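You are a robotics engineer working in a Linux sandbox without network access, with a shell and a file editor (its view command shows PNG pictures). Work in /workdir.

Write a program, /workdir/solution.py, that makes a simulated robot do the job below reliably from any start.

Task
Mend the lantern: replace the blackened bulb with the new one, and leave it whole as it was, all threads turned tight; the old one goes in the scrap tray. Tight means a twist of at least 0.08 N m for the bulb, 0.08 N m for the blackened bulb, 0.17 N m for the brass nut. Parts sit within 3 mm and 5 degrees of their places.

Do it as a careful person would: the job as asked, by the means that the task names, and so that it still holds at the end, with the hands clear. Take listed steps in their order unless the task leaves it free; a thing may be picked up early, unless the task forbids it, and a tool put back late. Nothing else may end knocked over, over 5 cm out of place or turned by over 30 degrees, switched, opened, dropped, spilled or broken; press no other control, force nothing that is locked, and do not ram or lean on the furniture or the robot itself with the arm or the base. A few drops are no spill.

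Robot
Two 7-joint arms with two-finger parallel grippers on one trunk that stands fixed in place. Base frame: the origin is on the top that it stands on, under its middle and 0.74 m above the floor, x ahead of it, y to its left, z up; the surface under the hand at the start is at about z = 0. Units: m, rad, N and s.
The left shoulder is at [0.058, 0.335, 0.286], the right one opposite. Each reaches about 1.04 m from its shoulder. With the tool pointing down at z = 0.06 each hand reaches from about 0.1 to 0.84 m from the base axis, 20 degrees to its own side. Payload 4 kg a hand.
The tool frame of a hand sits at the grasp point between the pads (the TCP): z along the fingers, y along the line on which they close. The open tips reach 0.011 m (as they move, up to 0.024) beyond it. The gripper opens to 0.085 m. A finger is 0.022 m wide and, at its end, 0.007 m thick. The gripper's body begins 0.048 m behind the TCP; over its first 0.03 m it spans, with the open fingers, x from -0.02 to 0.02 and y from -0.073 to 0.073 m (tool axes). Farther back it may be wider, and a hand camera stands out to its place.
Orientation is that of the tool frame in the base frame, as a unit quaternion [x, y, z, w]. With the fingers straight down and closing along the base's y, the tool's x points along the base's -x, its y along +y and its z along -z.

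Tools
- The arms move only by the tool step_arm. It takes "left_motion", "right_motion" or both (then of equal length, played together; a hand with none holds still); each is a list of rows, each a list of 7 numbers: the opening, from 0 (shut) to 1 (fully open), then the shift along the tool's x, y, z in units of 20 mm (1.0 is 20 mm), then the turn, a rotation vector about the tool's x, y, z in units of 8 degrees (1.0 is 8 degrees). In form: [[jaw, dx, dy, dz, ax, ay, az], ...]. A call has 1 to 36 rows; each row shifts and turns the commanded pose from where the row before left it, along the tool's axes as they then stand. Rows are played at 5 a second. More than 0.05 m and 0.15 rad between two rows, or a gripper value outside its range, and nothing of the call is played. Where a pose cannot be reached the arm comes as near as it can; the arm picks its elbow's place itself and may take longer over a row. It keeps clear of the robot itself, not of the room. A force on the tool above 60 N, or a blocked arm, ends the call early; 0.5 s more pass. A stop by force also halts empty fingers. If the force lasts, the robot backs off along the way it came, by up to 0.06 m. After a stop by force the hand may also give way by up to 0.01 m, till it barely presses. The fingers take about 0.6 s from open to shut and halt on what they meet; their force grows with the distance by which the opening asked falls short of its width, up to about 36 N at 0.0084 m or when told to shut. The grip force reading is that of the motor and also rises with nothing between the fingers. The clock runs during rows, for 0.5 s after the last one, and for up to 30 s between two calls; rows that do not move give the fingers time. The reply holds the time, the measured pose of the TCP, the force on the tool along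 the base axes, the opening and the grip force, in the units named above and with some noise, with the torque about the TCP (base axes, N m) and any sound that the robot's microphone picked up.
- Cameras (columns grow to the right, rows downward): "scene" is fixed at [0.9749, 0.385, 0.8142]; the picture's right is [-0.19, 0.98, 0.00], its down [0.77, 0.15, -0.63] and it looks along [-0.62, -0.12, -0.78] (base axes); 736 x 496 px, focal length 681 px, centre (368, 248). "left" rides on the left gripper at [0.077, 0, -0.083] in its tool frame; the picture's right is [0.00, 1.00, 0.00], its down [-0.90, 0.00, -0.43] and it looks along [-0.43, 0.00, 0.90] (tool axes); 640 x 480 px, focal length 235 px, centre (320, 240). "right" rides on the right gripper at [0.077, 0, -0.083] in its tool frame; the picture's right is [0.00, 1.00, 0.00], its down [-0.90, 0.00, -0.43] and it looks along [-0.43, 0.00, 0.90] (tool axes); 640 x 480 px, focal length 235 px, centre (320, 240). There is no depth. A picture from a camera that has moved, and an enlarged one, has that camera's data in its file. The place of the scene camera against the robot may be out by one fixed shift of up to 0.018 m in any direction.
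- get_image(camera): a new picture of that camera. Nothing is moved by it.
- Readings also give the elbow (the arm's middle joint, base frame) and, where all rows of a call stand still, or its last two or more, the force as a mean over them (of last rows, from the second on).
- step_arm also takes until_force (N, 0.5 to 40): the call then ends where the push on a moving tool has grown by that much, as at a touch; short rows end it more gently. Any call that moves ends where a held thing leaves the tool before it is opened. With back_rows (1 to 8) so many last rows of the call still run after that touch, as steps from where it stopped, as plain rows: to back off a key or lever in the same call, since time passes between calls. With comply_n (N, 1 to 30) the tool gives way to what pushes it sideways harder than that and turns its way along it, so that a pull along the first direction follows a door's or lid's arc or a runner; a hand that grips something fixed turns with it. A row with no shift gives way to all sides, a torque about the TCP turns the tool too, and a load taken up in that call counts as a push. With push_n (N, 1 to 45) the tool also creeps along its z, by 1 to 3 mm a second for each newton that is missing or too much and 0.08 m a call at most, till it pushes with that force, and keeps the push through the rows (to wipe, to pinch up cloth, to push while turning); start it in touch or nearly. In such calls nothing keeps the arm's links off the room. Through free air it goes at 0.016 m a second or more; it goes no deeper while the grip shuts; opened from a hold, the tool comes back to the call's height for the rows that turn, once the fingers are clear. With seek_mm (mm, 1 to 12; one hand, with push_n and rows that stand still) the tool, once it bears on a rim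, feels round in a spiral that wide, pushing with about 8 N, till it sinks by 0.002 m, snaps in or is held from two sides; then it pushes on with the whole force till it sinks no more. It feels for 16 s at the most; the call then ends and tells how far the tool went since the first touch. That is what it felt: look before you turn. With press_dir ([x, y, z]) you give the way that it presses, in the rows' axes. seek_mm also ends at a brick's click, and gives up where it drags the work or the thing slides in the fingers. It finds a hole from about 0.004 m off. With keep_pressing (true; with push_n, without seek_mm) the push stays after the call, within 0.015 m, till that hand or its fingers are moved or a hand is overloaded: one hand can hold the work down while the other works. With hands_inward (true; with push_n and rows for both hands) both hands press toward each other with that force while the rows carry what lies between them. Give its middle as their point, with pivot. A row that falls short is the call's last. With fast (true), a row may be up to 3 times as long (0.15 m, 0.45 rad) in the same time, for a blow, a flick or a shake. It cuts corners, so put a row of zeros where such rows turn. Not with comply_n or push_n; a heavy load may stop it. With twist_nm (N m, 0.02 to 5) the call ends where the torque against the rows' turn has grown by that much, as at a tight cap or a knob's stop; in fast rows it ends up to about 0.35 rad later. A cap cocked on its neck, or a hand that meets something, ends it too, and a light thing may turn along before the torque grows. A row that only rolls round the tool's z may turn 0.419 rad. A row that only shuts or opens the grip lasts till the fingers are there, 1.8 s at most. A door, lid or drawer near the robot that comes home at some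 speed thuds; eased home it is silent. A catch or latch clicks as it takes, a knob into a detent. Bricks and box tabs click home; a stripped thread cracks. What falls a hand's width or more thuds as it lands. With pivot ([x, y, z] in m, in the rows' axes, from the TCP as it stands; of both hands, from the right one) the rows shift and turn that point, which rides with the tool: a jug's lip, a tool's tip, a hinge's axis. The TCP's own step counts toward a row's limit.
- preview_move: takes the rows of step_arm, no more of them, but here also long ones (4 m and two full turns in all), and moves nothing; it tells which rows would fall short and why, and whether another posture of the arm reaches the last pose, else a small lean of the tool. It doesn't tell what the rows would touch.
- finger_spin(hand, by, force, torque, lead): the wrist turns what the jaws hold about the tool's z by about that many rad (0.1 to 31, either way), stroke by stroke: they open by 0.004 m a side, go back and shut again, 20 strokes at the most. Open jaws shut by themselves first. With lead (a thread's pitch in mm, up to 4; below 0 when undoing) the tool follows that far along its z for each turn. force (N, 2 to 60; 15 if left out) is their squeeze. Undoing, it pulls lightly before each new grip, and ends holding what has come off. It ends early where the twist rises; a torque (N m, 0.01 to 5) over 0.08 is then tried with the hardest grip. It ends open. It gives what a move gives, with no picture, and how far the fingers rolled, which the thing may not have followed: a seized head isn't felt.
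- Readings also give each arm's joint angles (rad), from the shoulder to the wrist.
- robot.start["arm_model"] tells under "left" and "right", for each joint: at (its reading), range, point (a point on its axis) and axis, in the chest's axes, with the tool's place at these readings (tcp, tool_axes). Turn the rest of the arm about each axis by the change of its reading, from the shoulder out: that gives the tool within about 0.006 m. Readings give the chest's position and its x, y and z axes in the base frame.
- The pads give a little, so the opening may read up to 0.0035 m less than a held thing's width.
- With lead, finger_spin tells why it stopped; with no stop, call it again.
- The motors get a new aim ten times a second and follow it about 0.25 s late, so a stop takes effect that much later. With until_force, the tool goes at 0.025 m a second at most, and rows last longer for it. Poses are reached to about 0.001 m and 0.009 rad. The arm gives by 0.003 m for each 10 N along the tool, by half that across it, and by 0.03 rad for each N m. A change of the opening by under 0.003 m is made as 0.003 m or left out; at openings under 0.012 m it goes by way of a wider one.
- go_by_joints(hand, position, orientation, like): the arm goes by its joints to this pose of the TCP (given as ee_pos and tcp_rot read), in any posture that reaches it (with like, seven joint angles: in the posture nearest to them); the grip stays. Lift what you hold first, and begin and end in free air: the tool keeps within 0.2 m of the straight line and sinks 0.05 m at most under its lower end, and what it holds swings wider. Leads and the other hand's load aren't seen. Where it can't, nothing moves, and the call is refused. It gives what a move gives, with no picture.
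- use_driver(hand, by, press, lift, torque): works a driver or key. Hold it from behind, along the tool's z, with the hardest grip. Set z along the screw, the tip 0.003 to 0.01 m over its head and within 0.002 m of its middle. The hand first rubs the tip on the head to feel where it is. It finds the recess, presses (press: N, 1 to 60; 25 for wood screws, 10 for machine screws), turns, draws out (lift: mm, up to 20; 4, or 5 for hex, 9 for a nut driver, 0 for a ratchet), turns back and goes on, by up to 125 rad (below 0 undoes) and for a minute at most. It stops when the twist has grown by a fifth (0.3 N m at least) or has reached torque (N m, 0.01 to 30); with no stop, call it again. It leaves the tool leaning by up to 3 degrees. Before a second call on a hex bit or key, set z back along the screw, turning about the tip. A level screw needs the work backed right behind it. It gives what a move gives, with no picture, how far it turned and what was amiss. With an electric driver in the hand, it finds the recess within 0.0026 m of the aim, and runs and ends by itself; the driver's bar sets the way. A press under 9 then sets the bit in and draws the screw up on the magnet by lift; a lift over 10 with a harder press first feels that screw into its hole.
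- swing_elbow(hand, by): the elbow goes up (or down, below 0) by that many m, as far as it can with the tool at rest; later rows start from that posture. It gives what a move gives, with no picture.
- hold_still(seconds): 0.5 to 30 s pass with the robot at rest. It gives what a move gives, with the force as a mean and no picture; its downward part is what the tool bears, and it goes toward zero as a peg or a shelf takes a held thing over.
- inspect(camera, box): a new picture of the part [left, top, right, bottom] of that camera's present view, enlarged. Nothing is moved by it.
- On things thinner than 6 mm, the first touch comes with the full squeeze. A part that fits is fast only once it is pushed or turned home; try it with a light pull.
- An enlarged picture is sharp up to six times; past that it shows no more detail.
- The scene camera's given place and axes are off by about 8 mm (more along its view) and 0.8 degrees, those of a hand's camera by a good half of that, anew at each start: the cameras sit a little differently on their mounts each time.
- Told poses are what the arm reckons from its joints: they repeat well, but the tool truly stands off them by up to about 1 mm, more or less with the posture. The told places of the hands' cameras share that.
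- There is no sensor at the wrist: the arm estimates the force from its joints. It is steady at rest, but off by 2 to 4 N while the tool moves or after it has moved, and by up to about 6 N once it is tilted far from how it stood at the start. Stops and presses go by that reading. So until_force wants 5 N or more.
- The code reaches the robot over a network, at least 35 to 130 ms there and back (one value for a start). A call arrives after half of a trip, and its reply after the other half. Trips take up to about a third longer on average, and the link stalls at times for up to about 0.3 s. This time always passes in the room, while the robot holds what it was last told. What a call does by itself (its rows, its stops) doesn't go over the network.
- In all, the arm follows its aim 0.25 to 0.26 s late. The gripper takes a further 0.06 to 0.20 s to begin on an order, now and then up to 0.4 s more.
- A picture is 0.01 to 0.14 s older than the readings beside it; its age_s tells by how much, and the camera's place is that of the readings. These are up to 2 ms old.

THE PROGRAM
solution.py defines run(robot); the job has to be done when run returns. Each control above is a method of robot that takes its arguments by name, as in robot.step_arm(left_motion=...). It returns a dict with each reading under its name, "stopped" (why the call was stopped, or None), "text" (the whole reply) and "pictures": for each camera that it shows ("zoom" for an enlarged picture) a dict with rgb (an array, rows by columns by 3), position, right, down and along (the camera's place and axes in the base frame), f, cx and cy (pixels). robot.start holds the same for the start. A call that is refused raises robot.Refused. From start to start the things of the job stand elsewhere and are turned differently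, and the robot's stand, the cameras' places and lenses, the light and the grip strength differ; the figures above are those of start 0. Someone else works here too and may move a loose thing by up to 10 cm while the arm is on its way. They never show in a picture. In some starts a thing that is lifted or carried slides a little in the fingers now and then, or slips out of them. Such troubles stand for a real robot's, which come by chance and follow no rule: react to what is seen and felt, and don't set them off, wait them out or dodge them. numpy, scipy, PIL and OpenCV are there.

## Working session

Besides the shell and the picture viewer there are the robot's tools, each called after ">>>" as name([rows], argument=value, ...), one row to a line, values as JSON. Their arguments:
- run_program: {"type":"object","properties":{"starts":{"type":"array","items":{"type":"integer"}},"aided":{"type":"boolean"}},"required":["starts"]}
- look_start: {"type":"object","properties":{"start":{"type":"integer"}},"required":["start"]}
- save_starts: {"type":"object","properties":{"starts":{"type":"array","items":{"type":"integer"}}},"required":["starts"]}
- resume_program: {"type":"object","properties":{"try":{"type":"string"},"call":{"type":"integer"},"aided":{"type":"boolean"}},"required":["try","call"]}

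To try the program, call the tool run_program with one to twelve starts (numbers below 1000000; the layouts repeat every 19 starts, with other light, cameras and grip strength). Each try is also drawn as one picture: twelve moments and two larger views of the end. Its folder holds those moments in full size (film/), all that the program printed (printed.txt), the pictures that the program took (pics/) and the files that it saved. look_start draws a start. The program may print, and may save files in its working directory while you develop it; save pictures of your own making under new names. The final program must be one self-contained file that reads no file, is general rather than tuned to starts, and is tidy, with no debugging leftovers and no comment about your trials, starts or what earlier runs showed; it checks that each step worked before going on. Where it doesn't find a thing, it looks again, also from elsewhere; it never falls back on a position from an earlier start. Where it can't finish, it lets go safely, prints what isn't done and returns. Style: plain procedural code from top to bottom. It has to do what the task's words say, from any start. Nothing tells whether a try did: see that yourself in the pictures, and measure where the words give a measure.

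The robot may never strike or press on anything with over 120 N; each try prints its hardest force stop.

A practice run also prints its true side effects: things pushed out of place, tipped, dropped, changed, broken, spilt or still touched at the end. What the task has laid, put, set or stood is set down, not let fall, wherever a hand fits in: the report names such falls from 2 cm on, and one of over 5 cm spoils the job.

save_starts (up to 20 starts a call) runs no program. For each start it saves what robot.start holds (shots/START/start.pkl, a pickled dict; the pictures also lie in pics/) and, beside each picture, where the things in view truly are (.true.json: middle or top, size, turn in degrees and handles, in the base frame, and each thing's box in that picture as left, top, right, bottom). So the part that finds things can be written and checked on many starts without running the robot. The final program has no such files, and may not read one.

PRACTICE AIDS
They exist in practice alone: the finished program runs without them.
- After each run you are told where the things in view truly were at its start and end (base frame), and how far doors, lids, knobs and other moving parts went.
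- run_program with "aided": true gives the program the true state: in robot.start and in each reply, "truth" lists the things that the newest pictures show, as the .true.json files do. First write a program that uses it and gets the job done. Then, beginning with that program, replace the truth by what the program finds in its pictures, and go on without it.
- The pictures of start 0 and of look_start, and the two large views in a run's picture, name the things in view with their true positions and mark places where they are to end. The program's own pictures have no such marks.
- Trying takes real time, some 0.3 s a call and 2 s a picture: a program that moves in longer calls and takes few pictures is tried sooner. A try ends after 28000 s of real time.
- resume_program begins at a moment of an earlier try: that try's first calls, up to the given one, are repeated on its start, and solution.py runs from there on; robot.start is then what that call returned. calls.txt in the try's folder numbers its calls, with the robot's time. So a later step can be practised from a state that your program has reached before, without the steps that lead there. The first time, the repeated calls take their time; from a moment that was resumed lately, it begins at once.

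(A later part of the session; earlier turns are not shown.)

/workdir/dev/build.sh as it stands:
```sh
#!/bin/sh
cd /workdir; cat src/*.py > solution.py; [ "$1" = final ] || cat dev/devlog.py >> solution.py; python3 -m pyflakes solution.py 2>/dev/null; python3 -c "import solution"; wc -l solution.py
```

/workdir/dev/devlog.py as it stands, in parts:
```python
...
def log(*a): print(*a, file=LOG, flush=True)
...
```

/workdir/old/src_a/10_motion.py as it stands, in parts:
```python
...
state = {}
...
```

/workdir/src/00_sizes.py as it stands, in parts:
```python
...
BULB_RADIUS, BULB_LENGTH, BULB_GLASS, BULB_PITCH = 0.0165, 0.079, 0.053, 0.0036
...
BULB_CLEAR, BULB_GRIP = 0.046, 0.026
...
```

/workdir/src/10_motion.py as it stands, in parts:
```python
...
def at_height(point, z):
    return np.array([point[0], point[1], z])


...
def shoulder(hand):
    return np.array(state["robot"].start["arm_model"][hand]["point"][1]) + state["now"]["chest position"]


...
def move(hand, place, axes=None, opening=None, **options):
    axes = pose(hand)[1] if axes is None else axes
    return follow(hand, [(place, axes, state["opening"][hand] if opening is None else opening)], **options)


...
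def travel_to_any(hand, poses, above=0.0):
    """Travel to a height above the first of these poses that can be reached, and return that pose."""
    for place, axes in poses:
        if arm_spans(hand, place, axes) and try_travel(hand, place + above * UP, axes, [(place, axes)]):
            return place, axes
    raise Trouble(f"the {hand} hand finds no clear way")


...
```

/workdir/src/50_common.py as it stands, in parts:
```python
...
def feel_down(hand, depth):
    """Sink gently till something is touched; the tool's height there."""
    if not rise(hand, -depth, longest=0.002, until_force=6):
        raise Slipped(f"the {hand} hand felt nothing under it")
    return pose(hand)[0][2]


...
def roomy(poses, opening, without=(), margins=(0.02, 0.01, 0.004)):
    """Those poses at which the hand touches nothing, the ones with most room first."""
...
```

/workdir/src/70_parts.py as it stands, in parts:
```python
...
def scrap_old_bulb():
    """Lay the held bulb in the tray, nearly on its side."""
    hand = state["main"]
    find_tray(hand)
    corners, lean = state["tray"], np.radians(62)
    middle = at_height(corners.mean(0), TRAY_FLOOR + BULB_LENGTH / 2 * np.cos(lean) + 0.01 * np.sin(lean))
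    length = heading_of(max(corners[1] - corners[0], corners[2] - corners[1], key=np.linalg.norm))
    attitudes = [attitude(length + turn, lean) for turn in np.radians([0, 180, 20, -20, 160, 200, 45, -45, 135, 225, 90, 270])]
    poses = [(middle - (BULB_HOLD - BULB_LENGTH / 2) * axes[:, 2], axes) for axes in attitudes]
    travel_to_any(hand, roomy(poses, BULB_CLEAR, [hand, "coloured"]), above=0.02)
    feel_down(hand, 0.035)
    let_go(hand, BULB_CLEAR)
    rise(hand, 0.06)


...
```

>>> run_program(starts=[0,2,5], aided=true)

```text
start 0: the program ran to its end; ended at 559 s after 225 calls; force stops 0; side effects: lantern bulb is still touched; blown bulb is still touched; picture: runs/013_start0/film.png
truly, at the start (base frame, m): glass globe middle [0.389, 0.247, 0.103], turned 45.0 degrees; wire cage middle [0.389, 0.247, 0.12], turned 45.0 degrees; bulb middle [0.488, 0.386, 0.016], turned 7.0 degrees; brass nut middle [0.342, 0.201, 0.067], turned 45.0 degrees; brass nut middle [0.436, 0.294, 0.067], turned 45.0 degrees; blackened bulb middle [0.389, 0.247, 0.098], turned 45.0 degrees; scrap tray top [0.567, 0.527, 0.004], turned -126.0 degrees; leaflet middle [0.278, 0.534, 0.133], turned 40.0 degrees; scrap tray middle [0.567, 0.527, 0.015], turned 54.0 degrees; bulb block middle [0.565, 0.313, 0.012], turned 70.0 degrees
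truly, at the end (base frame, m): glass globe middle [0.134, 0.042, 0.047], turned -135.0 degrees; wire cage middle [0.717, 0.395, 0.064], turned 45.0 degrees; bulb middle [0.486, 0.386, 0.017], turned 9.0 degrees; brass nut middle [0.399, 0.32, 0.064], turned 81.0 degrees; blackened bulb middle [0.569, 0.528, 0.021], turned -37.0 degrees; scrap tray top [0.567, 0.527, 0.004], turned -126.0 degrees; scrap tray middle [0.567, 0.527, 0.015], turned 54.0 degrees; bulb block middle [0.565, 0.313, 0.012], turned 70.0 degrees; leaflet middle [0.278, 0.534, 0.133], turned 40.0 degrees
Not done: the left hand felt nothing under it.

start 2: the program ran to its end; ended at 426 s after 215 calls; force stops 0; side effects: none; picture: runs/013_start2/film.png
truly, at the start (base frame, m): glass globe middle [0.247, -0.389, 0.103], turned -45.0 degrees; wire cage middle [0.247, -0.389, 0.12], turned -45.0 degrees; bulb middle [0.359, -0.549, 0.016], turned -19.0 degrees; brass nut middle [0.201, -0.342, 0.067], turned -45.0 degrees; brass nut middle [0.294, -0.436, 0.067], turned -45.0 degrees; blackened bulb middle [0.247, -0.389, 0.098], turned -45.0 degrees; scrap tray top [0.493, -0.608, 0.004], turned 137.0 degrees; leaflet middle [0.39, -0.189, 0.133], turned -55.0 degrees; scrap tray middle [0.493, -0.608, 0.015], turned -43.0 degrees; bulb block middle [0.267, -0.618, 0.012], turned -44.0 degrees
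truly, at the end (base frame, m): glass globe middle [0.247, -0.389, 0.103], turned -45.0 degrees; wire cage middle [0.621, -0.445, 0.064], turned -45.0 degrees; bulb middle [0.359, -0.549, 0.016], turned -19.0 degrees; brass nut middle [0.24, -0.318, 0.064], turned 127.0 degrees; brass nut middle [0.257, -0.463, 0.064], turned 110.0 degrees; blackened bulb middle [0.247, -0.389, 0.098], turned -45.0 degrees; scrap tray top [0.493, -0.608, 0.004], turned 137.0 degrees; scrap tray middle [0.493, -0.608, 0.015], turned -43.0 degrees; leaflet middle [0.39, -0.189, 0.133], turned -55.0 degrees; bulb block middle [0.267, -0.618, 0.012], turned -44.0 degrees
Not done: the right hand finds no clear way.

start 5: the program ran to its end; ended at 457 s after 233 calls; force stops 0; side effects: none; picture: runs/013_start5/film.png
truly, at the start (base frame, m): glass globe middle [0.247, -0.389, 0.103], turned -45.0 degrees; wire cage middle [0.247, -0.389, 0.12], turned -45.0 degrees; bulb middle [0.383, -0.488, 0.016], turned -91.0 degrees; brass nut middle [0.201, -0.342, 0.067], turned -45.0 degrees; brass nut middle [0.294, -0.436, 0.067], turned -45.0 degrees; blackened bulb middle [0.247, -0.389, 0.098], turned -45.0 degrees; scrap tray top [0.527, -0.559, 0.004], turned 139.0 degrees; leaflet middle [0.346, -0.12, 0.133], turned -51.0 degrees; scrap tray middle [0.527, -0.559, 0.015], turned -41.0 degrees; bulb block middle [0.234, -0.609, 0.012], turned -45.0 degrees
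truly, at the end (base frame, m): glass globe middle [0.247, -0.389, 0.103], turned -45.0 degrees; wire cage middle [0.38, -0.693, 0.064], turned -45.0 degrees; bulb middle [0.383, -0.488, 0.017], turned -91.0 degrees; brass nut middle [0.259, -0.463, 0.064], turned 57.0 degrees; blackened bulb middle [0.247, -0.389, 0.098], turned -45.0 degrees; scrap tray top [0.527, -0.559, 0.004], turned 139.0 degrees; bulb block middle [0.234, -0.609, 0.012], turned -45.0 degrees; scrap tray middle [0.527, -0.559, 0.015], turned -41.0 degrees; leaflet middle [0.346, -0.12, 0.133], turned -51.0 degrees
Not done: the right hand finds no clear way.
```

```bash
cd /workdir; grep -v "^[0-9]* pic$" runs/013_start0/log.txt | cut -c1-190 | awk 'NR>22' | grep -v "^[0-9]* try_travel[^{!]*$" | grep -v "^[0-9]* \(stroke_nut\|roll_nut\|measure_nut\)[^{!]*$" | head -150
```

```text
  = plan_nut {'hand': 'left', 'stud': array([0.3425, 0.1999, 0.075 ]), 'near': np.float64(-2.6543212591912573), 'far': np.float64(-3.0906535721898396), 'waiting': array([0.3158, 0.2376, 0.07
  = plan_nut {'hand': 'left', 'stud': array([0.436 , 0.2931, 0.075 ]), 'near': np.float64(1.0806833400766083), 'far': np.float64(1.5170156530751906), 'waiting': array([0.3984, 0.32  , 0.072 
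## take_off_nut at call 46 t45
47 set_opening<take_off_nut l t48 623.4 479.0 350.6 y135 l0 F[0 1 0] M-0.10 w32.3/0
  = see_nut ([0.3416 0.1998 0.0742], [0.3418 0.1998 0.075 ], 0.01231)
52 close_in<take_off_nut l t54 337.8 199.2 118.3 y-177 l15 F[0 1 0] M0.01 w32.3/0
53 close_in<take_off_nut l t56 336.9 199.9 88.3 y-177 l15 F[-1  1  2] M-0.03 w32.3/0
  = see_nut ([0.3416 0.1999 0.0745], [0.3418 0.1999 0.075 ], 0.01232)
56 stroke_nut<take_off_nut l t68 336.9 199.5 88.5 y-177 l15 F[-1  0  1] M-0.06 w32.3/0 {nut0 [342 201  67] y133 t0 hand[-0.6 -1.3 22.1]}
  = see_nut ([0.3419 0.1999 0.0756], [0.3417 0.1999 0.075 ], 0.01237)
  = measure_nut 0.00056
61 roll_nut<take_off_nut l t78 329.9 194.0 89.6 y-152 l15 F[0 1 0] M0.00 w28.5/0 {nut0 [342 201  68] y51 t0 hand[ 7.9 -0.5 24.5]}
63 roll_nut<take_off_nut l t86 329.2 192.5 88.9 y-152 l15 F[0 1 0] M-0.14 w28.5/0 {nut0 [342 201  69] y-64 t0 hand[ 9.6 -1.5 23.2]}
65 roll_nut<take_off_nut l t94 329.3 193.3 88.2 y-152 l15 F[0 1 0] M-0.14 w28.1/0 {nut0 [342 201  69] y-158 t0 hand[ 9.4 -0.8 22.4]}
67 roll_nut<take_off_nut l t101 329.8 193.7 88.7 y-152 l15 F[0 0 1] M-0.17 w28.1/0 {nut0 [342 201  70] y129 t0 hand[ 8.9 -0.7 21.7]}
69 roll_nut<take_off_nut l t109 329.5 193.1 89.2 y-152 l15 F[0 0 1] M0.02 w28.5/0 {nut0 [342 201  71] y30 t0 hand[ 9.4 -1.2 21.4]}
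  = see_nut ([0.3419 0.1997 0.0791], [0.3405 0.1997 0.0756], 0.01270)
  = measure_nut 0.00411
75 roll_nut<take_off_nut l t122 329.3 193.5 91.4 y-152 l15 F[0 1 0] M-0.06 w28.1/0 {nut0 [342 201  72] y-75 t0 hand[ 9.1 -0.8 22.6]}
77 roll_nut<take_off_nut l t124 329.4 193.4 93.8 y-152 l15 F[-1  2  0] M-0.21 w28.5/0 {nut0 [342 201  72] y-22 t0 hand[ 8.6 -0.7 24.8]}
  = see_nut ([0.342  0.1999 0.0798], [0.3417 0.1999 0.0791], 0.01239)
  = measure_nut 0.00481
  = see_nut ([0.3415 0.1998 0.0799], [0.3415 0.1998 0.0798], 0.01233)
  = measure_nut 0.00490
84 stroke_nut<take_off_nut l t139 335.9 199.7 93.8 y-177 l15 F[-1  1  0] M0.03 w31.9/0 {nut0 [342 201  72] y62 t0 hand[ 0.2 -1.1 22.6]}
86 stroke_nut<take_off_nut l t150 337.3 199.6 93.6 y-177 l15 F[0 1 1] M-0.10 w31.9/0 {nut0 [342 201  72] y147 t0 hand[-1.  -1.2 22.1]}
88 stroke_nut<take_off_nut l t161 336.5 199.9 93.0 y-177 l15 F[-1  0  0] M0.09 w31.9/0 {nut0 [342 201  73] y-117 t0 hand[ 0.2 -0.8 20.8]}
90 stroke_nut<take_off_nut l t173 337.4 199.5 93.8 y-177 l15 F[-1  1  1] M-0.13 w31.9/0 {nut0 [342 201  73] y-26 t0 hand[-0.8 -1.3 21.3]}
92 stroke_nut<take_off_nut l t182 337.0 199.8 92.9 y-177 l15 F[0 1 0] M0.03 w31.9/0 {nut0 [342 201  73] y45 t0 hand[-0.3 -1.  20.5]}
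93 comes_off<take_off_nut l t183 337.0 199.8 92.9 y-177 l15 F[0 0 0] M0.03 w31.9/0
94 set_opening<grip<grip_nut l t184 336.8 200.2 92.9 y-177 l15 F[2 3 0] M-0.03 w24.3/21 {nut0 [342 200  73] y45 t0 hand[-0.2  0.5 20.6]}
95 comes_off<take_off_nut l t186 336.8 199.8 98.9 y-177 l15 F[0 0 0] M-0.15 w24.3/21 {nut0 [342 200  79] y45 t0 hand[-0.1  0.1 20.6]}
  = comes_off True
96 take_off_nut l t186 336.6 199.5 115.6 y-177 l15 F[0 1 0] M-0.24 w24.3/21 {nut0 [342 200  96] y45 t0 hand[ 0.1 -0.2 20.3]}
97 take_off_nut l t188 311.8 234.6 116.2 y-152 l15 F[2 0 0] M-0.03 w24.3/21 {nut0 [316 237  96] y70 t0 hand[-0.6 -0.2 20.8]}
98 take_off_nut l t189 311.6 236.3 96.4 y-152 l15 F[0 0 1] M-0.04 w24.3/21 {nut0 [316 238  76] y70 t0 hand[-0.8  0.6 20.9]}
99 feel_down<take_off_nut l t191 311.8 236.3 83.5 y-152 l15 F[0 1 2] M0.08 w23.9/21 !row 10 (left hand): force {nut0 [316 238  64] y67 t0 hand[-0.7  0.5 20. ]}
100 set_opening<let_go<take_off_nut l t192 310.9 236.0 83.8 y-152 l15 F[2 0 3] M-0.17 w32.3/0
101 take_off_nut l t193 310.9 236.0 113.9 y-152 l15 F[ 0  1 -1] M-0.04 w32.3/0
  = see_nut ([0.3159 0.237  0.0725], [0.3158 0.2369 0.072 ], 0.01236)
## take_off_nut at call 102 t193
103 set_opening<take_off_nut l t194 310.9 235.8 113.5 y-152 l15 F[ 0  1 -1] M0.00 w32.3/0
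  = see_nut ([0.4357 0.2941 0.0744], [0.4357 0.2939 0.075 ], 0.01232)
109 close_in<take_off_nut l t202 436.0 299.1 118.5 y87 l15 F[-2 -1  0] M0.00 w32.3/0
110 close_in<take_off_nut l t204 436.0 298.2 88.7 y87 l15 F[0 0 0] M-0.02 w32.3/0
  = see_nut ([0.4354 0.2941 0.0744], [0.4354 0.2938 0.075 ], 0.01231)
113 stroke_nut<take_off_nut l t215 438.1 298.4 88.5 y62 l15 F[-1 -1  0] M0.07 w31.5/0 {nut1 [436 294  67] y128 t0 hand[-0.9 -0.2 22. ]}
  = see_nut ([0.4355 0.2939 0.0754], [0.4355 0.2941 0.075 ], 0.01235)
  = measure_nut 0.00037
118 roll_nut<take_off_nut l t226 441.0 305.5 88.5 y62 l15 F[0 0 1] M-0.01 w27.7/0 {nut1 [436 294  68] y34 t0 hand[ 6.9 -1.1 23. ]}
120 roll_nut<take_off_nut l t233 442.7 306.3 88.8 y62 l15 F[-1  0  0] M-0.05 w27.7/0 {nut1 [436 294  69] y-59 t0 hand[ 8.4  0.2 22.7]}
122 roll_nut<take_off_nut l t241 441.7 306.2 88.9 y62 l15 F[-2 -1  1] M-0.08 w27.7/0 {nut1 [436 294  70] y-133 t0 hand[ 8.1 -0.7 21.7]}
124 roll_nut<take_off_nut l t249 441.8 306.5 88.5 y62 l15 F[-1  0  0] M0.17 w27.7/0 {nut1 [436 294  70] y140 t0 hand[ 8.5 -0.8 21.4]}
126 roll_nut<take_off_nut l t257 442.0 305.6 89.0 y62 l15 F[-1  0  0] M0.08 w27.7/0 {nut1 [436 294  71] y30 t0 hand[ 8.  -0.2 20.8]}
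128 roll_nut<take_off_nut l t260 441.8 305.6 88.8 y62 l15 F[-1  0  0] M0.02 w27.7/0 {nut1 [436 294  71] y81 t0 hand[ 7.9 -0.3 20.6]}
  = see_nut ([0.4357 0.2941 0.0792], [0.4359 0.2957 0.0754], 0.01273)
  = measure_nut 0.00421
  = see_nut ([0.4356 0.2941 0.0792], [0.4356 0.2941 0.0792], 0.01230)
  = measure_nut 0.00416
135 stroke_nut<take_off_nut l t275 437.1 298.9 93.0 y62 l15 F[-2  0  0] M0.06 w31.9/0 {nut1 [436 294  71] y169 t0 hand[-1.1 -1.4 22.5]}
137 stroke_nut<take_off_nut l t287 438.9 298.5 92.3 y62 l15 F[-2  0  0] M0.10 w32.3/0 {nut1 [436 294  72] y-95 t0 hand[-0.1  0.5 21. ]}
139 stroke_nut<take_off_nut l t298 438.0 297.8 92.5 y62 l15 F[-1  0  0] M0.17 w31.9/0 {nut1 [436 294  72] y-5 t0 hand[-1.1 -0.1 20.9]}
141 stroke_nut<take_off_nut l t310 437.1 298.4 92.2 y62 l15 F[-1  1  1] M0.11 w32.3/0 {nut1 [436 294  72] y84 t0 hand[-1.1 -1.1 20.6]}
143 stroke_nut<take_off_nut l t321 437.2 297.8 92.6 y62 l15 F[-2  0  1] M0.13 w31.9/0 {nut1 [436 294  72] y172 t0 hand[-1.5 -0.9 20.9]}
145 stroke_nut<take_off_nut l t331 438.5 297.8 93.0 y62 l15 F[-1  1  0] M-0.11 w31.5/0 {nut1 [436 294  73] y-108 t0 hand[-0.8  0.5 20.5]}
146 comes_off<take_off_nut l t333 435.7 299.0 92.1 y87 l15 F[-1  1 -1] M0.03 w31.5/0
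147 set_opening<grip<grip_nut l t334 435.6 298.9 92.2 y87 l15 F[-1  1 -1] M0.08 w24.7/22
148 comes_off<take_off_nut l t336 435.6 298.9 92.2 y87 l15 F[-1  1 -1] M0.07 w24.7/22 !row 4 (left hand): force
149 set_opening<let_go<comes_off l t337 435.7 298.9 92.2 y87 l15 F[-1  1 -1] M0.08 w31.9/0
  = comes_off False
  = see_nut ([0.4357 0.294  0.0807], [0.4358 0.2947 0.0792], 0.01248)
  = measure_nut 0.00574
153 stroke_nut<take_off_nut l t350 437.8 298.1 95.1 y62 l15 F[-1  1  0] M-0.18 w31.9/0 {nut1 [436 294  73] y-19 t0 hand[-1.5 -0.2 22.5]}
155 stroke_nut<take_off_nut l t356 437.4 299.0 93.5 y62 l14 F[-2  1 -1] M0.19 w31.9/0 {nut1 [436 294  73] y20 t0 hand[-0.2 -1.1 21.1]}
156 comes_off<take_off_nut l t357 434.6 298.5 93.5 y87 l15 F[0 2 0] M-0.06 w31.9/0
157 set_opening<grip<grip_nut l t358 435.7 298.8 94.2 y87 l15 F[0 1 0] M0.01 w24.3/21
158 comes_off<take_off_nut l t360 435.8 298.3 94.3 y87 l15 F[0 2 0] M0.02 w23.9/20 !row 4 (left hand): force {nut1 [436 294  73] y18 t0 hand[-1.4 -0.5 21.7]}
159 set_opening<let_go<comes_off l t361 435.8 298.4 94.2 y87 l16 F[0 0 0] M-0.03 w32.3/0
  = comes_off False
  = see_nut ([0.4356 0.294  0.081 ], [0.4356 0.2941 0.0807], 0.01233)
  = measure_nut 0.00596
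163 stroke_nut<take_off_nut l t374 438.0 298.8 94.9 y62 l15 F[-2  1  0] M0.13 w31.9/0 {nut1 [436 294  73] y106 t0 hand[-0.7 -0.4 22.5]}
164 comes_off<take_off_nut l t375 435.6 298.2 94.2 y87 l15 F[-1  0  0] M0.02 w31.9/0
165 set_opening<grip<grip_nut l t377 435.7 298.2 94.4 y87 l15 F[-1  0  0] M0.02 w24.7/22
166 comes_off<take_off_nut l t378 435.5 298.3 99.8 y87 l15 F[-1  0  0] M0.04 w24.7/22 {nut1 [435 294  79] y106 t0 hand[-1.2  0.3 21.2]}
  = comes_off True
167 take_off_nut l t379 435.3 298.1 116.2 y87 l15 F[-1  1 -1] M0.02 w24.7/21 {nut1 [435 294  95] y106 t0 hand[-1.5  0.1 21.5]}
168 take_off_nut l t381 401.1 325.1 115.8 y62 l15 F[ 1 -1 -1] M-0.14 w24.7/21 {nut1 [399 321  95] y81 t0 hand[-1.  -0.  21.3]}
169 take_off_nut l t382 400.0 323.8 97.1 y62 l15 F[0 1 0] M0.17 w24.7/22 {nut1 [398 320  76] y81 t0 hand[-1.4 -0.  21.5]}
170 feel_down<take_off_nut l t384 400.3 324.2 85.3 y62 l15 F[0 1 1] M-0.02 w24.7/21 !row 10 (left hand): force {nut1 [399 320  64] y81 t0 hand[-1.4 -0.8 21.7]}
171 set_opening<let_go<take_off_nut l t385 400.4 324.1 85.3 y62 l15 F[0 1 0] M0.13 w31.9/0
172 take_off_nut l t386 400.0 323.7 115.5 y62 l15 F[-1  1 -1] M-0.04 w31.9/0
  = see_nut ([0.399  0.3201 0.0723], [0.3991 0.3202 0.072 ], 0.01234)
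## take_off_cage at call 173 t386
174 set_opening<take_off_cage l t388 400.1 323.7 115.1 y62 l15 F[-1  1 -1] M-0.04 w39.9/0
179 close_in<take_off_cage l t393 389.6 247.2 218.3 y135 l0 F[-1  0  1] M-0.03 w39.9/0
180 close_in<take_off_cage l t395 389.6 246.4 192.5 y135 l0 F[-1  1  1] M-0.05 w39.9/0
181 set_opening<grip<grip_cage l t396 389.6 246.4 192.6 y135 l0 F[-1  1  1] M-0.02 w22.0/32
182 take_off_cage l t398 389.5 246.9 210.6 y135 l0 F[-2  1  0] M-0.15 w22.0/32 {cage [389 248 138] y45 t0 hand[-1.2 -0.6 72.6]}
183 take_off_cage l t400 389.2 246.8 304.7 y135 l0 F[ 0  1 -1] M-0.06 w22.0/31 {cage [388 247 232] y45 t0 hand[-1.   0.6 72.7]}
185 try_travel<travel_to_any<park l t403 717.9 393.0 185.6 y135 l0 F[-1  0 -1] M0.06 w22.0/32 {cage [717 394 113] y45 t0 hand[-1.4 -0.2 72.6]}
186 try_travel<travel_to_any<park l t404 717.6 394.3 156.5 y135 l0 F[-1  1 -1] M0.02 w22.0/32 {cage [717 395  84] y45 t0 hand[-1.  -0.2 72.5]}
187 feel_down<park<take_off_cage l t408 718.3 394.4 136.4 y135 l0 F[0 1 2] M-0.01 w22.0/31 !row 14 (left hand): force {cage [717 395  64] y45 t0 hand[-1.5  0.4 72.4]}
188 set_opening<let_go<park l t409 718.3 394.4 136.3 y135 l0 F[0 1 2] M-0.01 w39.5/0
189 park<take_off_cage l t410 717.1 394.3 166.1 y135 l0 F[ 0  0 -1] M0.10 w39.5/0
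## take_off_globe at call 189 t410
190 set_opening<take_off_globe l t411 717.8 394.4 167.3 y135 l0 F[0 1 1] M0.01 w79.4/0
194 close_in<take_off_globe l t416 389.8 246.9 177.9 y135 l0 F[-1  0  0] M0.23 w79.4/0
195 close_in<take_off_globe l t418 389.6 245.8 127.8 y135 l0 F[0 0 0] M0.06 w79.4/0
196 set_opening<grip<grip_globe l t420 389.5 245.8 127.7 y135 l0 F[0 0 0] M-0.07 w58.1/18 {globe [388 247 103] y45 t0 hand[-2.   0.1 24.7]}
197 take_off_globe l t421 389.3 246.0 140.3 y135 l0 F[-1  1 -2] M-0.10 w58.1/17 {globe [388 247 116] y45 t0 hand[-1.7  0.1 24.3]}
198 take_off_globe l t423 388.9 246.2 228.1 y135 l0 F[-1  1 -2] M-0.01 w58.1/17 {globe [388 247 203] y45 t0 hand[-1.3 -0.  25.1]}
200 try_travel<travel_to_any<park l t429 133.3 42.8 102.5 y-45 l0 F[ 0  0 -1] M0.03 w58.1/17 {globe [135  41  78] y-135 t0 hand[-2.4 -0.1 24.5]}
201 try_travel<travel_to_any<park l t430 132.7 43.0 91.4 y-44 l0 F[-1  1  0] M0.07 w58.1/18 {globe [134  42  67] y-135 t0 hand[-1.7  0.1 24.4]}
202 feel_down<park<take_off_globe l t433 132.8 43.0 71.8 y-44 l0 F[-1  2  1] M0.09 w58.1/18 !row 12 (left hand): force {globe [134  42  47] y-135 t0 hand[-1.7  0.  24.8]}
203 set_opening<let_go<park l t434 132.8 42.8 71.8 y-44 l0 F[-1  1  1] M0.08 w80.6/0
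204 park<take_off_globe l t435 133.4 42.7 134.1 y-44 l0 F[-1  1 -1] M0.00 w80.6/0
## unscrew_old_bulb at call 204 t435
205 set_opening<reach_round_bulb<unscrew_old_bulb l t436 133.3 42.8 133.8 y-44 l0 F[-1  1 -1] M0.04 w50.5/0
210 close_in<reach_round_bulb<unscrew_old_bulb l t442 389.4 246.6 166.4 y-44 l0 F[-1  0  0] M-0.04 w50.5/0
211 close_in<reach_round_bulb<unscrew_old_bulb l t444 389.0 245.4 125.7 y-44 l0 F[-1 -1  1] M0.02 w50.5/0
212 unscrew_old_bulb<_run_code l t504 389.0 246.9 133.8 y136 l1 F[-1  1  1] M0.12 w47.9/0 !fingers rolled: -12.566|strokes: 5 {old [389 247 105] y45 t0 hand[-0.3  0.2 28.8]}
213 unscrew_old_bulb<_run_code l t532 389.0 247.8 143.0 y26 l0 F[-1  0 -1] M0.06 w32.3/35 !fingers rolled: -7.505|strokes: 3|stopped: it has come off its thread and is still held {old [389 2
214 set_opening<grip<unscrew_old_bulb l t533 389.0 247.8 142.9 y26 l0 F[-1  1 -1] M0.06 w32.3/22
215 unscrew_old_bulb l t535 388.8 247.7 167.6 y26 l0 F[-2  1 -1] M-0.06 w32.3/22 {old [389 247 139] y115 t1 hand[ 0.3 -0.8 28.6]}
## scrap_old_bulb at call 215 t535
217 try_travel<travel_to_any<look_from_above l t536 388.7 248.1 172.7 y26 l1 F[ 0  1 -1] M-0.08 w32.3/22 {old [388 248 144] y115 t1 hand[ 0.9  0.2 28.7]}
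218 try_travel<travel_to_any<look_from_above l t544 583.9 491.1 194.3 y105 l0 F[-1  1 -1] M0.23 w32.3/22 {old [584 491 165] y-166 t1 hand[ 0.2 -0.1 29.3]}
219 try_travel<travel_to_any<look_from_above l t547 638.2 559.2 199.4 y26 l0 F[-1  0 -1] M-0.13 w32.3/22 {old [638 559 171] y115 t1 hand[ 0.3 -0.1 28.4]}
220 try_travel<travel_to_any<look_from_above l t548 639.3 557.8 200.3 y26 l0 F[0 1 0] M0.04 w32.3/22 {old [639 558 172] y115 t1 hand[ 0.2  0.3 28.3]}
221 pic {old [639 558 171] y115 t1 hand[ 0.2  0.3 29.3]}
223 try_travel<travel_to_any<scrap_old_bulb l t554 552.0 506.5 100.1 y-127 l62 F[-1  2  2] M-0.43 w32.3/22 {old [567 527  87] y-37 t62 hand[ 0.5 -0.1 28.6]}
224 try_travel<travel_to_any<scrap_old_bulb l t555 552.0 507.4 64.7 y-127 l62 F[0 2 2] M-0.17 w32.3/22 {old [568 528  51] y-37 t62 hand[ 0.2  0.6 29.5]}
225 feel_down<scrap_old_bulb l t559 552.9 506.9 31.5 y-126 l62 F[0 3 6] M-0.14 w32.3/22 {bulb [486 386  17] y9 t92} {old [569 528  21] y-37 t82 hand[ 3.1  0.3 28.4]}
  RAISE scrap_old_bulb Slipped('the left hand felt nothing under it') ['wrapped', 'scrap_old_bulb', 'feel_down']
```

```bash
cd /workdir; tail -22 runs/013_start2/log.txt | cut -c1-200; grep "solve_mount" runs/013_start*/log.txt | cut -c1-220
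```

```text
196 set_opening<let_go<take_off_nut r t396 259.6 -467.8 84.2 y-63 l15 F[1 0 0] M0.14 w31.7/0
197 take_off_nut r t397 259.6 -468.2 114.2 y-63 l15 F[-2 -2  0] M0.07 w31.7/0
198 pic
  = see_nut ([ 0.2572 -0.464   0.0718], [ 0.2572 -0.464   0.072 ], 0.01238)
## take_off_cage at call 198 t397
199 set_opening<take_off_cage r t398 259.7 -468.3 114.1 y-62 l15 F[0 0 1] M0.16 w40.3/0
201 try_travel<travel_to_any<travel r t399 259.3 -467.9 120.9 y-62 l15 F[1 2 1] M0.30 w40.3/0
202 try_travel<travel_to_any<travel r t406 248.8 -391.0 223.9 y45 l1 F[ 3 -1 -1] M0.25 w40.3/0
203 try_travel<travel_to_any<travel r t407 248.2 -390.0 219.0 y45 l0 F[-2 -1  2] M-0.03 w40.3/0
204 close_in<take_off_cage r t408 248.5 -390.0 218.8 y45 l0 F[ 0 -1  2] M0.07 w40.3/0
205 close_in<take_off_cage r t409 248.5 -390.1 192.8 y45 l0 F[-1 -1  1] M0.15 w40.3/0
206 set_opening<grip<grip_cage r t411 248.6 -390.2 192.8 y45 l0 F[-1 -1  2] M0.17 w22.0/30 {cage [ 248 -390  120] y-45 t0 hand[ 0.1  0.3 72.8]}
207 take_off_cage r t412 248.5 -389.5 210.5 y45 l0 F[2 0 0] M0.17 w22.0/29 {cage [ 248 -389  138] y-45 t0 hand[-0.2  0.5 72.5]}
208 take_off_cage r t414 247.8 -389.9 305.0 y45 l0 F[ 0  0 -2] M-0.08 w22.0/30 {cage [ 247 -389  232] y-45 t0 hand[-0.3  1.  73. ]}
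210 try_travel<travel_to_any<park r t418 621.0 -446.3 172.2 y45 l0 F[ 0  0 -2] M-0.02 w22.0/29 {cage [ 621 -446  100] y-45 t0 hand[ 0.1  0.3 72.2]}
211 try_travel<travel_to_any<park r t419 620.5 -446.2 156.3 y45 l0 F[ 0 -1 -1] M0.12 w22.0/29 {cage [ 620 -445   84] y-45 t0 hand[-0.2  1.2 72.3]}
212 feel_down<park<take_off_cage r t422 621.1 -446.5 136.6 y45 l0 F[-1  0  1] M0.25 w22.0/29 !row 14 (right hand): force {cage [ 621 -445   64] y-45 t0 hand[-0.7  1.1 72.6]}
213 set_opening<let_go<park r t424 621.1 -446.5 136.5 y45 l0 F[-1  0  1] M0.25 w39.6/0
214 park<take_off_cage r t424 620.2 -445.9 167.8 y45 l0 F[ 1 -2 -1] M0.06 w39.6/0
## take_off_globe at call 214 t424
215 set_opening<take_off_globe r t426 620.5 -445.8 167.9 y45 l0 F[-1  0  0] M0.31 w79.6/0
  RAISE take_off_globe Trouble('the right hand finds no clear way') ['wrapped', 'take_off_globe', 'travel_to_any']
runs/013_start0/log.txt:  = solve_mount ([ 0.0023  0.0035 -0.0039 -0.0037  0.0018  0.0008], ([0.3425 0.1999 0.075 ], [0.436  0.2931 0.075 ]), 0.00013)
runs/013_start2/log.txt:  = solve_mount ([ 0.0001  0.0019  0.0002  0.0059 -0.0039 -0.0019], ([ 0.2016 -0.3434  0.075 ], [ 0.295  -0.4367  0.075 ]), 0.00013)
runs/013_start2/log.txt:  = solve_mount ([-0.0022  0.0029 -0.002   0.0011  0.0008 -0.0015], ([ 0.2007 -0.3425  0.075 ], [ 0.2939 -0.436   0.075 ]), 0.00007)
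runs/013_start5/log.txt:  = solve_mount ([-0.0055 -0.0035 -0.0062 -0.0007 -0.0055 -0.0017], ([ 0.2014 -0.3418  0.075 ], [ 0.2949 -0.435   0.075 ]), 0.00012)
runs/013_start5/log.txt:  = solve_mount ([ 0.0022 -0.0006 -0.0055 -0.     -0.0019  0.0028], ([ 0.2016 -0.3417  0.075 ], [ 0.2944 -0.4355  0.075 ]), 0.00017)
```

```bash
cd /workdir; python3 - <<'E'
import re
def sub(p,a,b):
    s=open(p).read(); assert s.count(a)==1,(p,a,s.count(a)); open(p,'w').write(s.replace(a,b))
sub('src/10_motion.py','''    return np.array(state["robot"].start["arm_model"][hand]["point"][1]) + state["now"]["chest position"]''',
'''    points = state["robot"].start["arm_model"][hand]["point"]
    return at_height(points[0], points[1][2]) + state["now"]["chest position"]''')
sub('src/10_motion.py','0.255 <','0.238 <')
sub('src/70_parts.py','''    travel_to_any(hand, roomy(poses, BULB_CLEAR, [hand, "coloured"]), above=0.02)
    feel_down(hand, 0.035)
''','''    place, _ = travel_to_any(hand, roomy(poses, BULB_CLEAR, [hand, "coloured"]), above=0.02)
    move(hand, place, longest=0.003, until_force=6)
''')
sub('src/70_parts.py','TRAY_FLOOR + BULB_LENGTH / 2 * np.cos(lean) + 0.01 * np.sin(lean))','TRAY_FLOOR + BULB_LENGTH / 2 * np.cos(lean) + 0.005)')
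E
cat > dev/show.sh <<'E'
#!/bin/sh
# show.sh dir step [width]: the log of one step without the routine lines
awk -v s="$2" '/^## /{on=($2 ~ s)} on' /workdir/runs/$1/log.txt | grep -v "^[0-9]* pic$" | grep -v "^[0-9]* \(try_travel\|stroke_nut\|roll_nut\|measure_nut\)[^{!]*$" | sed 's/<[a-z_<]*//' | cut -c1-${3:-170}
E
chmod +x dev/show.sh; dev/build.sh; rm -f log.txt
```

```text
1277 solution.py
```

>>> run_program(starts=[0,2,5,6,9,12], aided=true)

```text
start 0: the program ran to its end; ended at 543 s after 213 calls; force stops 0; side effects: blown bulb is still touched; picture: runs/014_start0/film.png
truly, at the start (base frame, m): glass globe middle [0.389, 0.247, 0.103], turned 45.0 degrees; wire cage middle [0.389, 0.247, 0.12], turned 45.0 degrees; bulb middle [0.488, 0.386, 0.016], turned 7.0 degrees; brass nut middle [0.342, 0.201, 0.067], turned 45.0 degrees; brass nut middle [0.436, 0.294, 0.067], turned 45.0 degrees; blackened bulb middle [0.389, 0.247, 0.098], turned 45.0 degrees; scrap tray top [0.567, 0.527, 0.004], turned -126.0 degrees; leaflet middle [0.278, 0.534, 0.133], turned 40.0 degrees; scrap tray middle [0.567, 0.527, 0.015], turned 54.0 degrees; bulb block middle [0.565, 0.313, 0.012], turned 70.0 degrees
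truly, at the end (base frame, m): glass globe middle [0.134, 0.039, 0.047], turned -135.0 degrees; wire cage middle [0.72, 0.403, 0.064], turned 45.0 degrees; bulb middle [0.488, 0.386, 0.016], turned 7.0 degrees; brass nut middle [0.315, 0.237, 0.064], turned 81.0 degrees; brass nut middle [0.398, 0.32, 0.064], turned 127.0 degrees; blackened bulb middle [0.64, 0.556, 0.172], turned 115.0 degrees; scrap tray top [0.567, 0.527, 0.004], turned -126.0 degrees; scrap tray middle [0.567, 0.527, 0.015], turned 54.0 degrees; bulb block middle [0.565, 0.313, 0.012], turned 70.0 degrees; leaflet middle [0.278, 0.534, 0.133], turned 40.0 degrees
Not done: the left hand finds no clear way.

start 2: the program ran to its end; ended at 56 s after 63 calls; force stops 0; side effects: none; picture: runs/014_start2/film.png
truly, at the start (base frame, m): glass globe middle [0.247, -0.389, 0.103], turned -45.0 degrees; wire cage middle [0.247, -0.389, 0.12], turned -45.0 degrees; bulb middle [0.359, -0.549, 0.016], turned -19.0 degrees; brass nut middle [0.201, -0.342, 0.067], turned -45.0 degrees; brass nut middle [0.294, -0.436, 0.067], turned -45.0 degrees; blackened bulb middle [0.247, -0.389, 0.098], turned -45.0 degrees; scrap tray top [0.493, -0.608, 0.004], turned 137.0 degrees; leaflet middle [0.39, -0.189, 0.133], turned -55.0 degrees; scrap tray middle [0.493, -0.608, 0.015], turned -43.0 degrees; bulb block middle [0.267, -0.618, 0.012], turned -44.0 degrees
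truly, at the end (base frame, m): glass globe middle [0.247, -0.389, 0.103], turned -45.0 degrees; wire cage middle [0.247, -0.389, 0.12], turned -45.0 degrees; bulb middle [0.359, -0.549, 0.016], turned -19.0 degrees; brass nut middle [0.201, -0.342, 0.067], turned -45.0 degrees; brass nut middle [0.294, -0.436, 0.067], turned -45.0 degrees; blackened bulb middle [0.247, -0.389, 0.098], turned -45.0 degrees; scrap tray top [0.493, -0.608, 0.004], turned 137.0 degrees; leaflet middle [0.39, -0.189, 0.133], turned -55.0 degrees; scrap tray middle [0.493, -0.608, 0.015], turned -43.0 degrees; bulb block middle [0.267, -0.618, 0.012], turned -44.0 degrees
Not done: the left camera does not see the nuts well enough.

start 5: the program ran to its end; ended at 411 s after 200 calls; force stops 0; side effects: none; picture: runs/014_start5/film.png
truly, at the start (base frame, m): glass globe middle [0.247, -0.389, 0.103], turned -45.0 degrees; wire cage middle [0.247, -0.389, 0.12], turned -45.0 degrees; bulb middle [0.383, -0.488, 0.016], turned -91.0 degrees; brass nut middle [0.201, -0.342, 0.067], turned -45.0 degrees; brass nut middle [0.294, -0.436, 0.067], turned -45.0 degrees; blackened bulb middle [0.247, -0.389, 0.098], turned -45.0 degrees; scrap tray top [0.527, -0.559, 0.004], turned 139.0 degrees; leaflet middle [0.346, -0.12, 0.133], turned -51.0 degrees; scrap tray middle [0.527, -0.559, 0.015], turned -41.0 degrees; bulb block middle [0.234, -0.609, 0.012], turned -45.0 degrees
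truly, at the end (base frame, m): glass globe middle [0.247, -0.389, 0.103], turned -45.0 degrees; wire cage middle [0.247, -0.389, 0.12], turned -45.0 degrees; bulb middle [0.383, -0.488, 0.016], turned -91.0 degrees; brass nut middle [0.238, -0.315, 0.064], turned 27.0 degrees; brass nut middle [0.294, -0.436, 0.073], turned 9.0 degrees; blackened bulb middle [0.247, -0.389, 0.098], turned -45.0 degrees; scrap tray top [0.527, -0.559, 0.004], turned 139.0 degrees; bulb block middle [0.234, -0.609, 0.012], turned -45.0 degrees; scrap tray middle [0.527, -0.559, 0.015], turned -41.0 degrees; leaflet middle [0.346, -0.12, 0.133], turned -51.0 degrees
Not done: the right hand lost what it held.

start 6: the program crashed; ended at 632 s after 255 calls; force stops 0; side effects: lantern bulb is still touched; picture: runs/014_start6/film.png
truly, at the start (base frame, m): glass globe middle [0.389, 0.248, 0.103], turned 45.0 degrees; wire cage middle [0.389, 0.248, 0.12], turned 45.0 degrees; bulb middle [0.61, 0.212, 0.016], turned -99.0 degrees; brass nut middle [0.342, 0.201, 0.067], turned 45.0 degrees; brass nut middle [0.436, 0.294, 0.067], turned 45.0 degrees; blackened bulb middle [0.389, 0.248, 0.098], turned 45.0 degrees; scrap tray top [0.515, 0.459, 0.004], turned -150.0 degrees; leaflet middle [0.253, 0.561, 0.133], turned 55.0 degrees; scrap tray middle [0.515, 0.459, 0.015], turned 30.0 degrees; bulb block middle [0.651, 0.395, 0.012], turned 68.0 degrees
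truly, at the end (base frame, m): glass globe middle [0.554, 0.656, 0.047], turned 45.0 degrees; wire cage middle [0.148, 0.043, 0.064], turned 135.0 degrees; bulb middle [0.391, 0.249, 0.145], turned -124.0 degrees; brass nut middle [0.316, 0.237, 0.064], turned 73.0 degrees; brass nut middle [0.398, 0.321, 0.064], turned 48.0 degrees; blackened bulb middle [0.518, 0.453, 0.021], turned 26.0 degrees; scrap tray top [0.515, 0.459, 0.004], turned -150.0 degrees; scrap tray middle [0.515, 0.459, 0.015], turned 30.0 degrees; leaflet middle [0.253, 0.561, 0.133], turned 55.0 degrees; bulb block middle [0.651, 0.395, 0.012], turned 68.0 degrees
Traceback (most recent call last):
  File "solution.py", line 1206, in run
    job()
    ~~~^^
  File "solution.py", line 1192, in job
    with_retries(stand_new_bulb)
    ~~~~~~~~~~~~^^^^^^^^^^^^^^^^
  File "solution.py", line 1178, in with_retries
    return step(*arguments)
  File "solution.py", line 1270, in wrapped
    try: return f(*a, **k)
                ~^^^^^^^^^
  File "solution.py", line 1153, in stand_new_bulb
    lower_into(hand, place, axes, SOCKET_TOP - BULB_LOOSE, 0.002)
    ~~~~~~~~~~^^^^^^^^^^^^^^^^^^^^^^^^^^^^^^^^^^^^^^^^^^^^^^^^^^^
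  File "solution.py", line 585, in lower_into
    landings.append(land(offset))
                    ~~~~^^^^^^^^
  File "solution.py", line 576, in land
    over = max([place[2] + 0.004] + [min(landings)] * bool(landings)) + rim + 0.003
                                     ~~~^^^^^^^^^^
ValueError: min() iterable argument is empty

start 9: the program crashed; ended at 646 s after 289 calls; force stops 0; side effects: lantern bulb is still touched; picture: runs/014_start9/film.png
truly, at the start (base frame, m): glass globe middle [0.247, -0.389, 0.103], turned -45.0 degrees; wire cage middle [0.247, -0.389, 0.12], turned -45.0 degrees; bulb middle [0.21, -0.576, 0.016], turned -37.0 degrees; brass nut middle [0.201, -0.342, 0.067], turned -45.0 degrees; brass nut middle [0.294, -0.436, 0.067], turned -45.0 degrees; blackened bulb middle [0.247, -0.389, 0.098], turned -45.0 degrees; scrap tray top [0.517, -0.557, 0.004], turned 155.0 degrees; leaflet middle [0.394, -0.202, 0.133], turned -48.0 degrees; scrap tray middle [0.517, -0.557, 0.015], turned -25.0 degrees; bulb block middle [0.405, -0.649, 0.012], turned -48.0 degrees
truly, at the end (base frame, m): glass globe middle [0.628, -0.412, 0.047], turned -45.0 degrees; wire cage middle [0.516, -0.785, 0.064], turned -45.0 degrees; bulb middle [0.248, -0.388, 0.152], turned -93.0 degrees; brass nut middle [0.257, -0.462, 0.064], turned 9.0 degrees; blackened bulb middle [0.504, -0.559, 0.021], turned 109.0 degrees; scrap tray top [0.517, -0.557, 0.004], turned 155.0 degrees; leaflet middle [0.394, -0.202, 0.133], turned -48.0 degrees; bulb block middle [0.405, -0.649, 0.012], turned -48.0 degrees; scrap tray middle [0.517, -0.557, 0.015], turned -25.0 degrees
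Traceback (most recent call last):
  File "solution.py", line 1206, in run
    job()
    ~~~^^
  File "solution.py", line 1192, in job
    with_retries(stand_new_bulb)
    ~~~~~~~~~~~~^^^^^^^^^^^^^^^^
  File "solution.py", line 1178, in with_retries
    return step(*arguments)
  File "solution.py", line 1270, in wrapped
    try: return f(*a, **k)
                ~^^^^^^^^^
  File "solution.py", line 1153, in stand_new_bulb
    lower_into(hand, place, axes, SOCKET_TOP - BULB_LOOSE, 0.002)
    ~~~~~~~~~~^^^^^^^^^^^^^^^^^^^^^^^^^^^^^^^^^^^^^^^^^^^^^^^^^^^
  File "solution.py", line 585, in lower_into
    landings.append(land(offset))
                    ~~~~^^^^^^^^
  File "solution.py", line 576, in land
    over = max([place[2] + 0.004] + [min(landings)] * bool(landings)) + rim + 0.003
                                     ~~~^^^^^^^^^^
ValueError: min() iterable argument is empty

start 12: the program ran to its end; ended at 57 s after 63 calls; force stops 0; side effects: none; picture: runs/014_start12/film.png
truly, at the start (base frame, m): glass globe middle [0.247, -0.389, 0.103], turned -45.0 degrees; wire cage middle [0.247, -0.389, 0.12], turned -45.0 degrees; bulb middle [0.242, -0.6, 0.016], turned -94.0 degrees; brass nut middle [0.201, -0.342, 0.067], turned -45.0 degrees; brass nut middle [0.294, -0.436, 0.067], turned -45.0 degrees; blackened bulb middle [0.247, -0.389, 0.098], turned -45.0 degrees; scrap tray top [0.467, -0.507, 0.004], turned 150.0 degrees; leaflet middle [0.45, -0.158, 0.133], turned -53.0 degrees; scrap tray middle [0.467, -0.507, 0.015], turned -30.0 degrees; bulb block middle [0.328, -0.665, 0.012], turned -84.0 degrees
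truly, at the end (base frame, m): glass globe middle [0.247, -0.389, 0.103], turned -45.0 degrees; wire cage middle [0.247, -0.389, 0.12], turned -45.0 degrees; bulb middle [0.242, -0.6, 0.016], turned -94.0 degrees; brass nut middle [0.201, -0.342, 0.067], turned -45.0 degrees; brass nut middle [0.294, -0.436, 0.067], turned -45.0 degrees; blackened bulb middle [0.247, -0.389, 0.098], turned -45.0 degrees; scrap tray top [0.467, -0.507, 0.004], turned 150.0 degrees; bulb block middle [0.328, -0.665, 0.012], turned -84.0 degrees; leaflet middle [0.45, -0.158, 0.133], turned -53.0 degrees; scrap tray middle [0.467, -0.507, 0.015], turned -30.0 degrees
Not done: the left camera does not see the nuts well enough.
```

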